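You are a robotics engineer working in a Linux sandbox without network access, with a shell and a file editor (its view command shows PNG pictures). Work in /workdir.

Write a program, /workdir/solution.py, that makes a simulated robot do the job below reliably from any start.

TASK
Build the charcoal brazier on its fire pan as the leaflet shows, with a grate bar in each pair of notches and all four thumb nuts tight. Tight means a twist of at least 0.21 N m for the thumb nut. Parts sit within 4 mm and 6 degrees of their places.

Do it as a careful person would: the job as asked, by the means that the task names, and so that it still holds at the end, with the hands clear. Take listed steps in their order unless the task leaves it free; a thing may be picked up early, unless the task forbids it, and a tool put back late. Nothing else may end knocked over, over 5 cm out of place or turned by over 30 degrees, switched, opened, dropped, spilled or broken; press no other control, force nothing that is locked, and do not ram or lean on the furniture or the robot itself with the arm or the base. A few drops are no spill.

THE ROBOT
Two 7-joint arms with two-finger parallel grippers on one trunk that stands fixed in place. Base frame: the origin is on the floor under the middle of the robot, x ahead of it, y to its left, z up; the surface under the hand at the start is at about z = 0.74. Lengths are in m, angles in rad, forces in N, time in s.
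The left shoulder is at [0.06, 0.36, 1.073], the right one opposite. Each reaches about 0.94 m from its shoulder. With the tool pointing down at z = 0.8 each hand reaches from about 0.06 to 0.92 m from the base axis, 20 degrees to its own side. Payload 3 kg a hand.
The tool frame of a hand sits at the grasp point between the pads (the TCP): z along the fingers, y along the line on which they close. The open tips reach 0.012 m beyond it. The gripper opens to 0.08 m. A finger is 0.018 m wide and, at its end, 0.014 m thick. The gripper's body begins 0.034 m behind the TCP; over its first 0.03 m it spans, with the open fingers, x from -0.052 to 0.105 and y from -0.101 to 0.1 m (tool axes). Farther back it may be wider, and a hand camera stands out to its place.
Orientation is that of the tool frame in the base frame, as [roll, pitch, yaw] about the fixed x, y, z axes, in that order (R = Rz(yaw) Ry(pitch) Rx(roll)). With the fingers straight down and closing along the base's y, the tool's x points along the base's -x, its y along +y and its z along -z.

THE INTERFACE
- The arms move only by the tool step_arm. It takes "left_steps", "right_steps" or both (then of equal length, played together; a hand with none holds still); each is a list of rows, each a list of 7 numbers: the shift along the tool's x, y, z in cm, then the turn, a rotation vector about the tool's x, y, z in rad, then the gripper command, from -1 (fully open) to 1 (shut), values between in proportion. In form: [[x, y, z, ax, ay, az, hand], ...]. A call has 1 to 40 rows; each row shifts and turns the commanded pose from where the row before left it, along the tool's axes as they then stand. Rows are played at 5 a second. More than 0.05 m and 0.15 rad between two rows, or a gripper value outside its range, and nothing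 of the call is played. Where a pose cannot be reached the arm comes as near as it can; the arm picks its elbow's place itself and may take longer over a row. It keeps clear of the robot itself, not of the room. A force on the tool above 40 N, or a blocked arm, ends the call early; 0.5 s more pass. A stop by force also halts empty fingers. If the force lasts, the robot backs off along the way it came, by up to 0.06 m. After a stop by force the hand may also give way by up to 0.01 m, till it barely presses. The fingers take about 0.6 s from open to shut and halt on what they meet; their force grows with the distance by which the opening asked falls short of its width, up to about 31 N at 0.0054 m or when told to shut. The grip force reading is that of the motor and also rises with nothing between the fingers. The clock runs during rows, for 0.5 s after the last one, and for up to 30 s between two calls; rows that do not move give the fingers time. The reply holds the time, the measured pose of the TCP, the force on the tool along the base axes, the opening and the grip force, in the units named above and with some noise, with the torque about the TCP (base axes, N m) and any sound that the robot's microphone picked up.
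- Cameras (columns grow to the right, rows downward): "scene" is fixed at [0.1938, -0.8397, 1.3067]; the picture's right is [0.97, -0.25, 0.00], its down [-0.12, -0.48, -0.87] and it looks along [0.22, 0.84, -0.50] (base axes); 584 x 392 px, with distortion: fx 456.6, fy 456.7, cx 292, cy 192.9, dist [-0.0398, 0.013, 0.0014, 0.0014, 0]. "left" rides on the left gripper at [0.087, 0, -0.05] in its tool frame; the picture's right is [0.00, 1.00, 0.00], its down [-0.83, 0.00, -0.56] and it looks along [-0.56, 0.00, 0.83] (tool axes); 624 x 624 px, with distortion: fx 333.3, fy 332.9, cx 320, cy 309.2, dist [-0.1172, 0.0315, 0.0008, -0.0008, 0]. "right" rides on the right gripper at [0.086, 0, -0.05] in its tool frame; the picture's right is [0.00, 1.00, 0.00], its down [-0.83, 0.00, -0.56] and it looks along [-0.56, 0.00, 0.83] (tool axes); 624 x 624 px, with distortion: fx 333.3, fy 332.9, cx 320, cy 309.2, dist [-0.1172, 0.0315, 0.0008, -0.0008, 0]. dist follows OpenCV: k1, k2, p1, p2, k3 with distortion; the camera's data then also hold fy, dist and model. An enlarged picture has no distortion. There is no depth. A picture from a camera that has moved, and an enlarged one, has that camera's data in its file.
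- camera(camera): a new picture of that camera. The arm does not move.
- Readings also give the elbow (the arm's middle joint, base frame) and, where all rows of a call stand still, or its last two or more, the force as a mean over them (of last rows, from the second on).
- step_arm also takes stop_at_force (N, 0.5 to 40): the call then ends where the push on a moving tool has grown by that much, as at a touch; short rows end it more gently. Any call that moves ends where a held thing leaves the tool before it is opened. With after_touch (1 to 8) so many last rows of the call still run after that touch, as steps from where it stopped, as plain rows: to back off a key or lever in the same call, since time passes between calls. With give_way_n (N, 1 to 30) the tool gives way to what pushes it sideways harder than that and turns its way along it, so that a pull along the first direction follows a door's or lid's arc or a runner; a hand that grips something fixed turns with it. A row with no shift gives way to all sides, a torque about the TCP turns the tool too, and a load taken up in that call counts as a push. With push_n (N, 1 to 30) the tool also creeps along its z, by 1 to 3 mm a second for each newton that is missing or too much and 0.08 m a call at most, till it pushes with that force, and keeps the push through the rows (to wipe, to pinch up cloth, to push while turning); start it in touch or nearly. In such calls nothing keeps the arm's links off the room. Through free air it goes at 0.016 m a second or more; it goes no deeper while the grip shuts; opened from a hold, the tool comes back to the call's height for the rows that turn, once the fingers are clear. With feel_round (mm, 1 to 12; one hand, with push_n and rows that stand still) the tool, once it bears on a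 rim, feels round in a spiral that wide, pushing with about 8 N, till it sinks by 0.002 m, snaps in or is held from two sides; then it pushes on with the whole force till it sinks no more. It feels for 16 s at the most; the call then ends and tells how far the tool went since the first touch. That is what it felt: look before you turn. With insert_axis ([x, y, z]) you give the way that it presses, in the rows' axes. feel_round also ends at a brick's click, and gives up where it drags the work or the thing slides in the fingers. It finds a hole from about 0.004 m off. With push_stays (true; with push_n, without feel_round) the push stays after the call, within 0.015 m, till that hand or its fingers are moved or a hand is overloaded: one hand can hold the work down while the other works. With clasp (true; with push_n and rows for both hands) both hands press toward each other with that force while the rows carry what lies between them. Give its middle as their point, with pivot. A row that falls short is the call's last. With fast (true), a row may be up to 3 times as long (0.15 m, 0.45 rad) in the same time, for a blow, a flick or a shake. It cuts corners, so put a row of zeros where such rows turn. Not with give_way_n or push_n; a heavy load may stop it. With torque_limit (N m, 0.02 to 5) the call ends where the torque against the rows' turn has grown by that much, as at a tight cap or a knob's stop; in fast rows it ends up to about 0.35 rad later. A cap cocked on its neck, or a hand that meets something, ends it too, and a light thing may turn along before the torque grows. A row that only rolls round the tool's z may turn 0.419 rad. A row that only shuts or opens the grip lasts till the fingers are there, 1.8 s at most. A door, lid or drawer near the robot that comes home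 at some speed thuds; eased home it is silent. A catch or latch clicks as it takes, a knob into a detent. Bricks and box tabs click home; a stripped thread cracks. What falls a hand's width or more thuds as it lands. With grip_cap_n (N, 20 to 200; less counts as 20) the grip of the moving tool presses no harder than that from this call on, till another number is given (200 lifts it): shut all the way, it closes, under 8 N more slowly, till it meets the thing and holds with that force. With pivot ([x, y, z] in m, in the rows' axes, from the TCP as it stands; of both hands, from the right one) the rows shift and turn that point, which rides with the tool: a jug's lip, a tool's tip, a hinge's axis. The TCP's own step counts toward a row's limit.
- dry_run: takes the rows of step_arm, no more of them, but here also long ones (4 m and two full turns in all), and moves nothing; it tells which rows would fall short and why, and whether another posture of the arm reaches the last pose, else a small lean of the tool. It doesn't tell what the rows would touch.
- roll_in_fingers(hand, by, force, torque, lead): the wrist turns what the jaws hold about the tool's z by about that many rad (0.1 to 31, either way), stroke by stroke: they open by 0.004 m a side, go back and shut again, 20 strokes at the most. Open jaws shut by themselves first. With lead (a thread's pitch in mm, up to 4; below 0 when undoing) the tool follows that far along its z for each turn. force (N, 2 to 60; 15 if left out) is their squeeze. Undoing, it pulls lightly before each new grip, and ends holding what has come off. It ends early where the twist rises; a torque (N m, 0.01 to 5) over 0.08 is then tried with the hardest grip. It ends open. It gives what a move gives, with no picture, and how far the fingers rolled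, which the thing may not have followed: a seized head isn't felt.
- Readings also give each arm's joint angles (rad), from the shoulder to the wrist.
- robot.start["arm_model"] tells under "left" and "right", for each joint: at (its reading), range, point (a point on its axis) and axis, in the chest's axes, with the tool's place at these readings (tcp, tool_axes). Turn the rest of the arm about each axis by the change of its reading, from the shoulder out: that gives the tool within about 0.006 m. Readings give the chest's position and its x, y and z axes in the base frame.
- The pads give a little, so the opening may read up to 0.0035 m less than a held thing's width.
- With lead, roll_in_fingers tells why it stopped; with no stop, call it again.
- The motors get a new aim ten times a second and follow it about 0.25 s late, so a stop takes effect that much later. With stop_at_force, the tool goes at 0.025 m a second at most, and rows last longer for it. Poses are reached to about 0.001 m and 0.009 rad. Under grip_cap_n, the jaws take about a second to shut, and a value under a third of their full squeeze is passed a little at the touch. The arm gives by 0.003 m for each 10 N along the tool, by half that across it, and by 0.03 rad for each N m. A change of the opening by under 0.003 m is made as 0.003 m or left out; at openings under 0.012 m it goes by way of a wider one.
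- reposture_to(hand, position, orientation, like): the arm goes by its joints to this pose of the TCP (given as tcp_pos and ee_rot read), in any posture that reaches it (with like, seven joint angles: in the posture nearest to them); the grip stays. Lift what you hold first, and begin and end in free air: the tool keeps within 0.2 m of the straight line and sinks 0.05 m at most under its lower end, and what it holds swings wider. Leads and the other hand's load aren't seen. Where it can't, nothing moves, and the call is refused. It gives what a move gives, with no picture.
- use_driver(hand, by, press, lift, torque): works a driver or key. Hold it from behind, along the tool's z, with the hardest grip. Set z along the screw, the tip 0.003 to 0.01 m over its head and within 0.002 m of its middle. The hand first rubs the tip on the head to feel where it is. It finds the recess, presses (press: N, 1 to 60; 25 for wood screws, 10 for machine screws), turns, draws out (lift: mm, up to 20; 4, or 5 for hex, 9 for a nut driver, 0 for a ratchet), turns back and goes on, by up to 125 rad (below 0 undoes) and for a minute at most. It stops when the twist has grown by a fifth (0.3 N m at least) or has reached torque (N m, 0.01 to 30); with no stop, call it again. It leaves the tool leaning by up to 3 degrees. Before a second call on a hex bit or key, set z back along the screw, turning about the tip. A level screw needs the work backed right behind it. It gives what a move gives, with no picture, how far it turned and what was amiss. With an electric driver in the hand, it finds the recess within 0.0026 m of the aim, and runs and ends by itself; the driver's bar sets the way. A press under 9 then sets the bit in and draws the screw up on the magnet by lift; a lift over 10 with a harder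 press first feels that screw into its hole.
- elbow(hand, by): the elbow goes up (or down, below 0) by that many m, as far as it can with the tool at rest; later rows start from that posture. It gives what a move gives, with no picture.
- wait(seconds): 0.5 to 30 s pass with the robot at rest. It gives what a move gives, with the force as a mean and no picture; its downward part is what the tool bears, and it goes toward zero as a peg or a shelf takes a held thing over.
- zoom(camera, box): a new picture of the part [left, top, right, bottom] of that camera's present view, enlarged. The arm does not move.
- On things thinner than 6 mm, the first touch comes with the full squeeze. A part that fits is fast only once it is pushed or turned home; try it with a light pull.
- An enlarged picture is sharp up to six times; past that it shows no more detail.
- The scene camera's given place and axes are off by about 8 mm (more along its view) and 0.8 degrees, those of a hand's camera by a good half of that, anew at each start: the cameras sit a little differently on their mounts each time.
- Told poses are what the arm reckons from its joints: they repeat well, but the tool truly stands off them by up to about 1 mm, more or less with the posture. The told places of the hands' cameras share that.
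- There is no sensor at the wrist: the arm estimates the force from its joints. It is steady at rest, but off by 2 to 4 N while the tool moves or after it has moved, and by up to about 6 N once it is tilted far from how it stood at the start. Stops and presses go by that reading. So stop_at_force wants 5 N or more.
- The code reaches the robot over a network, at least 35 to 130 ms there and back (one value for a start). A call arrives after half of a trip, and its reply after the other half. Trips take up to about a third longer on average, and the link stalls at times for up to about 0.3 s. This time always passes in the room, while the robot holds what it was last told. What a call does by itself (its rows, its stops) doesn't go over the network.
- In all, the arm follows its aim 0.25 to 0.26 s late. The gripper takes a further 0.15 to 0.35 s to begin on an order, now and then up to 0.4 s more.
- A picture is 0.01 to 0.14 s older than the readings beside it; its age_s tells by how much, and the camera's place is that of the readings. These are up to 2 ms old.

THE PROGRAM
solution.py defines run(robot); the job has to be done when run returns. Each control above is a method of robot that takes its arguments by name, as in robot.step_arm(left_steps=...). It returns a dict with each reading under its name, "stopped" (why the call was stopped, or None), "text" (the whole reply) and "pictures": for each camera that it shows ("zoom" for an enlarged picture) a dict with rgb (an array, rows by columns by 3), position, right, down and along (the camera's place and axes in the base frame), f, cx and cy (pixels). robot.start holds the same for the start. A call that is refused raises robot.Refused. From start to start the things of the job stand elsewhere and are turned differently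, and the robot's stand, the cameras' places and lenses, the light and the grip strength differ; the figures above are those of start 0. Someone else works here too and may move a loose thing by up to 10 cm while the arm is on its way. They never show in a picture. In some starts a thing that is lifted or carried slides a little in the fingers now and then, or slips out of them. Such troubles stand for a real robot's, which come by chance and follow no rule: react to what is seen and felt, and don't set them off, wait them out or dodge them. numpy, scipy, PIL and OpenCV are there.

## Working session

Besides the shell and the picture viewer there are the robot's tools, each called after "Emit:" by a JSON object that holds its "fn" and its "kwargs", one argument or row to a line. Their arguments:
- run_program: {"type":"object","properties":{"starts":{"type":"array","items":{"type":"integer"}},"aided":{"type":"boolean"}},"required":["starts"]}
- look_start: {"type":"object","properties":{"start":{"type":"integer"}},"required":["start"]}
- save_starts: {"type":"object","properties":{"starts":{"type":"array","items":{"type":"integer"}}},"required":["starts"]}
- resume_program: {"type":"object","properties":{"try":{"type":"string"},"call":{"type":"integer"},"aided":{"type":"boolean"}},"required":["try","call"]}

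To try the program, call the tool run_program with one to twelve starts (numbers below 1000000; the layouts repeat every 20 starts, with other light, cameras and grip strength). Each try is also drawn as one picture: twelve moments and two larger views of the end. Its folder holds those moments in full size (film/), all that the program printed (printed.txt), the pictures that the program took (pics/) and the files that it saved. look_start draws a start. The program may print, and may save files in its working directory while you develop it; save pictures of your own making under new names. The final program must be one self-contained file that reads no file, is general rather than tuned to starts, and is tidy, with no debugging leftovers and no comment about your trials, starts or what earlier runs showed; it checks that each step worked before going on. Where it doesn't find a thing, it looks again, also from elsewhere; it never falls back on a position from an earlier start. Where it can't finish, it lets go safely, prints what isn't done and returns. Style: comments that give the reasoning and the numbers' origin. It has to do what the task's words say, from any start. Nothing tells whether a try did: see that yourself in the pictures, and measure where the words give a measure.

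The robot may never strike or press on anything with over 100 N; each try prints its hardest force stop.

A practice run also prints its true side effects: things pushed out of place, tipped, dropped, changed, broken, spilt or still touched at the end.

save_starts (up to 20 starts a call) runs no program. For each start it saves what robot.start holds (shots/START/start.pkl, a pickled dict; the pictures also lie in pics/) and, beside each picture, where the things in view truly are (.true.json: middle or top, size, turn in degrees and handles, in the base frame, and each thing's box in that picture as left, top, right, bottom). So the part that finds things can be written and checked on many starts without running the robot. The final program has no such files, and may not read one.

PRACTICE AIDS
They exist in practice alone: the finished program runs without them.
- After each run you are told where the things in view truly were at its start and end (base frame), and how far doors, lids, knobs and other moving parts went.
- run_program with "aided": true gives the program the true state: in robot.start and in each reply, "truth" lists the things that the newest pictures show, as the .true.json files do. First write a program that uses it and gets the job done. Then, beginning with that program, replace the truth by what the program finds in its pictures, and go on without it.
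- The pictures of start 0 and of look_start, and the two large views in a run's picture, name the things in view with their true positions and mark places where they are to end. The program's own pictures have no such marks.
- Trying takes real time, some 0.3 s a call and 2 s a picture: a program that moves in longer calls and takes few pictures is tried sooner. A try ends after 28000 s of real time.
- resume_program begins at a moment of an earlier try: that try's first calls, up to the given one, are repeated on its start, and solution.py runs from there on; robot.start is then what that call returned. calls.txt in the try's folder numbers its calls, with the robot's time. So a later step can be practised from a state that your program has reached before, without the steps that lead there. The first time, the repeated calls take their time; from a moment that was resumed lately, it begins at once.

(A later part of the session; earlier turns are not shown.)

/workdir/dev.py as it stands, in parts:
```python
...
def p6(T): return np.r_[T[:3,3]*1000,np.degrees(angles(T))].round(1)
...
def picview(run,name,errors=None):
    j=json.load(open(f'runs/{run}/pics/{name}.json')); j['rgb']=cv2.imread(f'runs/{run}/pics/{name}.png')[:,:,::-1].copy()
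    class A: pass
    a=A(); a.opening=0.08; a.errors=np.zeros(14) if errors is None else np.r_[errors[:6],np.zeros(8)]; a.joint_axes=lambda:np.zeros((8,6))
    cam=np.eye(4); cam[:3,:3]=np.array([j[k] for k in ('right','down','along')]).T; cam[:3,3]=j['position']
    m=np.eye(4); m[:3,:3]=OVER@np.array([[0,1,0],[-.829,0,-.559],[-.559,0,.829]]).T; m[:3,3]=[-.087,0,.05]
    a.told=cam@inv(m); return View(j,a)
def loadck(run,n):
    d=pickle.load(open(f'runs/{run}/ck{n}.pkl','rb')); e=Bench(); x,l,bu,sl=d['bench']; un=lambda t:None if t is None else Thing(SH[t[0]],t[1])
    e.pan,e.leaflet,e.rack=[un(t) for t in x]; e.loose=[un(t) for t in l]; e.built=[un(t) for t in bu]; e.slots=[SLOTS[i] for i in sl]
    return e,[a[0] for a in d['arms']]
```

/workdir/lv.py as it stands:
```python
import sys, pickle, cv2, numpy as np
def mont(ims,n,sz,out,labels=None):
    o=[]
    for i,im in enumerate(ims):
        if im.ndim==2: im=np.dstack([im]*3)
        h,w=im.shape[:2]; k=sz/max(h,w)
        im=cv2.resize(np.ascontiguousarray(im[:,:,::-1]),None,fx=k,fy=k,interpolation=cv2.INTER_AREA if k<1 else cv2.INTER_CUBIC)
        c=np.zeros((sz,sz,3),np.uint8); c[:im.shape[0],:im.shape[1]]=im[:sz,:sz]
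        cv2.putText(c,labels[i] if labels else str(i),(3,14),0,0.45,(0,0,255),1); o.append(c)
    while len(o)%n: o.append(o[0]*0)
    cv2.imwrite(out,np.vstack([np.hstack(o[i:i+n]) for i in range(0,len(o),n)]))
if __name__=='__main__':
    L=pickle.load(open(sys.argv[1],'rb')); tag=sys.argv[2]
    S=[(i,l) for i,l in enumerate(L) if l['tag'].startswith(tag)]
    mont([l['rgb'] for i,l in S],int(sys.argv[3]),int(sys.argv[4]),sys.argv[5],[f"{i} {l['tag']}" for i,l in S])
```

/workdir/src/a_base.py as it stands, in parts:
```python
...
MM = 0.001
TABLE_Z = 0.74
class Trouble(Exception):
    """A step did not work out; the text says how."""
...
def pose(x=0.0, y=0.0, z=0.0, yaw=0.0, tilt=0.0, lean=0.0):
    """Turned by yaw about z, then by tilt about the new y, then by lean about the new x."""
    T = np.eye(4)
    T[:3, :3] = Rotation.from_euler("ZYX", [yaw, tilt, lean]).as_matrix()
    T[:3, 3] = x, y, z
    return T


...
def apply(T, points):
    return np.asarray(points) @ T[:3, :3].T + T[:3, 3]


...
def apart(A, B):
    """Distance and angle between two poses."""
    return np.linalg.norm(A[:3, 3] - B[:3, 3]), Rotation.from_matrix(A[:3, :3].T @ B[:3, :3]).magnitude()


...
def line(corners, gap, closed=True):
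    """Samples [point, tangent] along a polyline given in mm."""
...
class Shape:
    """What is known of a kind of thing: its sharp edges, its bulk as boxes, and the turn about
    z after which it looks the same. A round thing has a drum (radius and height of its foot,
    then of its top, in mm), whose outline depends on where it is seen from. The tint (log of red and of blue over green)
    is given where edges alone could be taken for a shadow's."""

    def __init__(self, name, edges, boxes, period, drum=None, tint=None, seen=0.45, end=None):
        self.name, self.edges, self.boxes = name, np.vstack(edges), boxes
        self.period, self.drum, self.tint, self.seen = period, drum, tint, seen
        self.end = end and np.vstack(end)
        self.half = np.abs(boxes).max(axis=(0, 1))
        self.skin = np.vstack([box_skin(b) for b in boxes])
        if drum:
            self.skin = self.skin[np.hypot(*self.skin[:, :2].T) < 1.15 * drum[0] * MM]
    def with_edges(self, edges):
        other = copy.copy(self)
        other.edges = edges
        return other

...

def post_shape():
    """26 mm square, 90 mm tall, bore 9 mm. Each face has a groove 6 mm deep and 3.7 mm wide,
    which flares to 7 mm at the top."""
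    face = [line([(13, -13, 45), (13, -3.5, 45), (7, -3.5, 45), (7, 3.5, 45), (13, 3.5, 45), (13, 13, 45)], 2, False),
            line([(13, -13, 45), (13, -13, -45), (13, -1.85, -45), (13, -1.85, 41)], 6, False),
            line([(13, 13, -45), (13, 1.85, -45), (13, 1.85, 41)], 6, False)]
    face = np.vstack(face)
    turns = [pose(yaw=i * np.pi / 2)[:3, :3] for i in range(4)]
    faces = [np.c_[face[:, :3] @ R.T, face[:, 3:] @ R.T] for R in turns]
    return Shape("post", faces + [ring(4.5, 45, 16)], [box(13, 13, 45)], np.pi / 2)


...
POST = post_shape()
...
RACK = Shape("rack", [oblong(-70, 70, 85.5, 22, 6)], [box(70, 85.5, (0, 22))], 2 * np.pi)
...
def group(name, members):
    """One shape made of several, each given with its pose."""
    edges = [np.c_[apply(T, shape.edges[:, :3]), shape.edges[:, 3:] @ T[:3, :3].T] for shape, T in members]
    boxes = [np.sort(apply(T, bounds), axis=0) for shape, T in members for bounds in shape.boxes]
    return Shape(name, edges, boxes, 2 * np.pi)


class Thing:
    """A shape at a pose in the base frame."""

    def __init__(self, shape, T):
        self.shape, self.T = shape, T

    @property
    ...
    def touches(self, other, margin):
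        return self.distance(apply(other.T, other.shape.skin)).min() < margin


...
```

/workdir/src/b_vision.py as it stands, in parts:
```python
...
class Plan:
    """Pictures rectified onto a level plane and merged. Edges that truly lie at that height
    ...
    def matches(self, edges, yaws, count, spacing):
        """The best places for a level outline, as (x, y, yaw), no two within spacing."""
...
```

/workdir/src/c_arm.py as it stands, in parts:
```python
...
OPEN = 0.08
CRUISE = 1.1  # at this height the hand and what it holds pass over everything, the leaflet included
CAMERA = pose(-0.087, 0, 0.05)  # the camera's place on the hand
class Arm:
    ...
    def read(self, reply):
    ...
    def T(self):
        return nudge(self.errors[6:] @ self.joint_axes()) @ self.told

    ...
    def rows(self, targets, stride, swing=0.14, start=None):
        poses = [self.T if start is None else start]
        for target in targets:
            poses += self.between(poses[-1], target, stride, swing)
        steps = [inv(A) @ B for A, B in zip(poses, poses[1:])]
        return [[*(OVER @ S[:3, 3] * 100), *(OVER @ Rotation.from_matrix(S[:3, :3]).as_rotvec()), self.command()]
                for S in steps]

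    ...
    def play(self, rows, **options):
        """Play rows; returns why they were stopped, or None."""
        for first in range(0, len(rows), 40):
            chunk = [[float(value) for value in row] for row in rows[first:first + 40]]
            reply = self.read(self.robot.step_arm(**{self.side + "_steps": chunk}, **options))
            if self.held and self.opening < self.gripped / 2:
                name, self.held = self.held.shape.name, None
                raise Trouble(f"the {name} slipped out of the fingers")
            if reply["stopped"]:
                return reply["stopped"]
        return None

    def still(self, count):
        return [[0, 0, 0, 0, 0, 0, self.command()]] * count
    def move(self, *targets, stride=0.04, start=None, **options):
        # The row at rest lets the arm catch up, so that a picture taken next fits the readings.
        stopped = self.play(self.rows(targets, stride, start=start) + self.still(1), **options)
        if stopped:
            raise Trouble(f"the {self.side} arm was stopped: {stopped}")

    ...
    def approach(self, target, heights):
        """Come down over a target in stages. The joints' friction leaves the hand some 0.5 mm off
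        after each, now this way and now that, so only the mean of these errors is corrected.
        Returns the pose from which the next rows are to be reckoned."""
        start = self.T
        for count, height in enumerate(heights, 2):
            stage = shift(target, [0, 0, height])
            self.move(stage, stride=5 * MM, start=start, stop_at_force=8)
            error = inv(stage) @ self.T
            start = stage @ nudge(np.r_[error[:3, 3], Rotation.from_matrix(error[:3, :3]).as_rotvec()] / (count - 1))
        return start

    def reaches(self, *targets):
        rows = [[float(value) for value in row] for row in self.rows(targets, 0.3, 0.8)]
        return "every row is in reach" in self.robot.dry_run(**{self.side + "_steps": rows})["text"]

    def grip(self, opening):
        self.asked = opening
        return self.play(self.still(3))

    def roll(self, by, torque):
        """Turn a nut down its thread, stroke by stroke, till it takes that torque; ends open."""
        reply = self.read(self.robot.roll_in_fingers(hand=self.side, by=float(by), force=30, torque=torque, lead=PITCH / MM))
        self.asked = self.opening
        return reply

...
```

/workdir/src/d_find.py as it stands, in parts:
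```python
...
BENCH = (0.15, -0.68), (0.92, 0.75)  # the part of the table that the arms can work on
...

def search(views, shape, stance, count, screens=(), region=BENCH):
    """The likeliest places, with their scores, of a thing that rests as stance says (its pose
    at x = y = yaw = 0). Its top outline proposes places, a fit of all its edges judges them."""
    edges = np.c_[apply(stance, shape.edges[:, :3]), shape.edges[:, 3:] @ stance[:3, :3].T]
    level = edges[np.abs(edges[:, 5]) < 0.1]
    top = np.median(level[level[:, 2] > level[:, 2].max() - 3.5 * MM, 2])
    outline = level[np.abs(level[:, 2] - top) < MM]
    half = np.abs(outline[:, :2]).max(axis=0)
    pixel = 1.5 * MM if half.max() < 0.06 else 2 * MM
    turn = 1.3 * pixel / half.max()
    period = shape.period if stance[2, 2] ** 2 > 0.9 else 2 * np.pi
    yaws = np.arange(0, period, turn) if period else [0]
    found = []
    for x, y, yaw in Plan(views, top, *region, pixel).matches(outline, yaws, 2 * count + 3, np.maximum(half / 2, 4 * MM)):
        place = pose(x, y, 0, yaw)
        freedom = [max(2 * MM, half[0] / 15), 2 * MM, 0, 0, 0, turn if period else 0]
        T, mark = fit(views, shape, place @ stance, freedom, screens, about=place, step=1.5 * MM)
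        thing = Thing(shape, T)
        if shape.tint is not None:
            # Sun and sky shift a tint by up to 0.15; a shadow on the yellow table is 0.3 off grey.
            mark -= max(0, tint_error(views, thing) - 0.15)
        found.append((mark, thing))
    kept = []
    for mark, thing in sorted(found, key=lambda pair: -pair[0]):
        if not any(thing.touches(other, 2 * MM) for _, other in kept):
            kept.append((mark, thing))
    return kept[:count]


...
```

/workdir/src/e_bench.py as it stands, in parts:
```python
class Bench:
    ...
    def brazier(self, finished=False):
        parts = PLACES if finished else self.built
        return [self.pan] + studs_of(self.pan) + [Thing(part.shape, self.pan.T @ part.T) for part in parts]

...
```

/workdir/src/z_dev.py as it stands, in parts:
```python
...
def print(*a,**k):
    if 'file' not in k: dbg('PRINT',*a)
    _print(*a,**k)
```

```bash
cd /workdir && cp -r src tmp/src_022 && grep -h "inspect" runs/022_start*/dbg.txt runs/02[01]*/dbg.txt | grep fit# | awk '{k=$4" "$5; if($4=="post")k="post"; for(i=5;i<9;i++) if($i~/^-?0\.[0-9][0-9]$/){v=$i; break}; if($1==last){m=(v>pv?v:pv); a[k]=a[k]" "substr(m,3)}; last=$1; pv=v} END{for(k in a) print k,a[k]}' | cut -c1-240
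python3 - <<'EOF'
import re
p='/workdir/src/a_base.py'; s=open(p).read()
s=s.replace('''    """What is known of a kind of thing: its sharp edges, its bulk as boxes, and the turn about
    z after which it looks the same. A round thing has a drum (radius and height of its foot,
    then of its top, in mm), whose outline depends on where it is seen from. The tint (log of red and of blue over green)
    is given where edges alone could be taken for a shadow's."""''','''    """What is known of a kind of thing: its sharp edges, its bulk as boxes, and the turn about
    z after which it looks the same. A round thing has a drum (radius and height of its foot,
    then of its top, in mm), whose outline depends on where it is seen from. The tint (log of red
    and of blue over green) is given where edges alone could be taken for a shadow's. seen is the
    score that a close look has to reach. A long part has the edges of its end at -x listed apart."""''')
s=s.replace('''def post_shape():
    """26 mm square, 90 mm tall, bore 9 mm. Each face has a groove 6 mm deep and 3.7 mm wide,
    which flares to 7 mm at the top."""
    face = [''','''def moved(edges, T):
    return np.c_[apply(T, edges[:, :3]), edges[:, 3:] @ T[:3, :3].T]


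def post_shape():
    """26 mm square, 90 mm tall, bore 9 mm. Each face has a groove 6 mm deep and 3.7 mm wide,
    which flares to 7 mm at the top."""
    face = [''')
s=s.replace('''    face = np.vstack(face)
    turns = [pose(yaw=i * np.pi / 2)[:3, :3] for i in range(4)]
    faces = [np.c_[face[:, :3] @ R.T, face[:, 3:] @ R.T] for R in turns]
''','''    faces = [moved(np.vstack(face), pose(yaw=i * np.pi / 2)) for i in range(4)]
''')
s=s.replace('''    edges = [np.c_[apply(T, shape.edges[:, :3]), shape.edges[:, 3:] @ T[:3, :3].T] for shape, T in members]
    boxes = [np.sort(apply(T, bounds), axis=0) for shape, T in members for bounds in shape.boxes]
    return Shape(name, edges, boxes, 2 * np.pi)
''','''    boxes = [np.sort(apply(T, bounds), axis=0) for shape, T in members for bounds in shape.boxes]
    return Shape(name, [moved(shape.edges, T) for shape, T in members], boxes, 2 * np.pi)


# A post that has fallen over has its top at +x. The flare of the upper groove tells the ends apart.
TOPPLED = pose(tilt=np.pi / 2)
FALLEN = group("fallen post", [(POST, TOPPLED)])
FLARE = FALLEN.with_edges(np.vstack([line(ends, 0.2, False) for s in (-1, 1) for ends in (
    [(42.5, s * 2.5, 13), (44.5, s * 3.3, 13)], [(-42.5, s * 1.85, 13), (-44.5, s * 1.85, 13)])]))
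''')
open(p,'w').write(s)

p='/workdir/src/c_arm.py'; s=open(p).read()
s=s.replace('''            if reply["stopped"]:
                return reply["stopped"]
        return None''','''            if reply["stopped"]:
                return reply["stopped"].split(";")[0]
            if "out of reach" in reply["text"]:
                raise Trouble(f"the {self.side} arm could not reach where it was sent")
        return None''')
s=s.replace('''        rows = [[float(value) for value in row] for row in self.rows(targets, 0.3, 0.8)]
        return "every row is in reach" in self.robot.dry_run(**{self.side + "_steps": rows})["text"]
''','''        rows = [[float(value) for value in row] for row in self.rows(targets, 0.3, 0.8)]
        try:
            return "every row is in reach" in self.robot.dry_run(**{self.side + "_steps": rows})["text"]
        except self.robot.Refused:  # the way is too long to be tried
            return False

    def unwind(self):
        """Go back by the joints to the posture of the start, from wherever the arm is caught."""
        start = self.robot.start
        self.read(self.robot.reposture_to(hand=self.side, position=[*start[self.side + "_tcp_pos"][:2], CRUISE],
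                                          orientation=start[self.side + "_ee_rot"], like=start[self.side + "_joint angles"]))
''')
s=s.replace("self.move(stage, stride=5 * MM, start=start, stop_at_force=8)","self.move(stage, stride=5 * MM, start=start, stop_at_force=10)")
s=s.replace("CRUISE = 1.1  #","LOW = TABLE_Z + 0.15  # nothing but the leaflet stands taller than this\nCRUISE = 1.1  #")
open(p,'w').write(s)

p='/workdir/src/d_find.py'; s=open(p).read()
s=s.replace('''def search(views, shape, stance, count, screens=(), region=BENCH):''','''def search(views, shape, stance, count, screens):''')
s=s.replace('''    edges = np.c_[apply(stance, shape.edges[:, :3]), shape.edges[:, 3:] @ stance[:3, :3].T]
''','''    edges = moved(shape.edges, stance)
''')
s=s.replace('''    period = shape.period if stance[2, 2] ** 2 > 0.9 else 2 * np.pi
    yaws = np.arange(0, period, turn) if period else [0]
''','''    yaws = np.arange(0, shape.period, turn) if shape.period else [0]
''')
s=s.replace("Plan(views, top, *region, pixel).matches(outline, yaws, 2 * count + 3,","Plan(views, top, *BENCH, pixel).matches(outline, yaws, 2 * count + 5,")
s=s.replace("turn if period else 0]","turn if shape.period else 0]")
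s=s.replace('''        found.append((mark, thing))
''','''        if not any(screen.touches(thing, -3 * MM) for screen in screens):
            found.append((mark, thing))
''')
open(p,'w').write(s)
EOF
cat > tmp/h5.py <<'EOF'
from dev import *
import time
run='022_start13'; e,er=loadck(run,354)
V=[picview(run,f'{n}_left',er[0]) for n in (589,591,593,595)]+[picview(run,f'{n}_right',er[1]) for n in (600,602,604,607)]
e.pan.T=pose(.408,.011,.74,-0.03)
for sl in (e.slots,e.slots[:2],e.slots[:1],[]):
    g=group("rack", [(RACK, np.eye(4))] + sl); t0=time.time()
    print(len(sl),[(round(m,2),p6(t.T)[[0,1,3]]) for m,t in search(V,g,pose(z=TABLE_Z),4,e.brazier())][:2],time.time()-t0)
EOF
./py tmp/h5.py
```

```text
top rail  77 91 86 87
vented wind  21 82 47 25 88 86 87 89 91 91 84 23 27 18 18 20 88 87 17 91 86
grate bar  84 81 87 86 84 78 81 11 20 21 17 20 81 79 83 12 21 17 83
notched side  06 12 05 09 08 10 07 63 75 55 64 57 65
thumb nut  69 78 70 72 55 69 08 08 15 66 73 70 22 20 66
post  86 11 86 89 86 91 90 90 89 90 09 91 90 13 89 89 93 90 90 84 89 85 88 88 87 90 90 90 91 89 91 93 12 10 90 90 11 08 13 08 10
3 [(0.43, array([ 367.2, -255. ,  -95.8])), (0.2, array([332.2, 265.8, -89.4]))] 9.352911233901978
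2 [(0.36, array([ 367. , -255.9,  -95.9])), (0.13, array([330.7, 294.1,  90.9]))] 7.46264910697937
1 [(0.27, array([ 277.8, -247.3,   84. ])), (0.11, array([280.3, 724.2,  -6.8]))] 6.26653265953064
0 [(0.45, array([ 372.7, -257.3,   85.1])), (0.39, array([332.1, 233. ,   2.8]))] 5.3645102977752686
```

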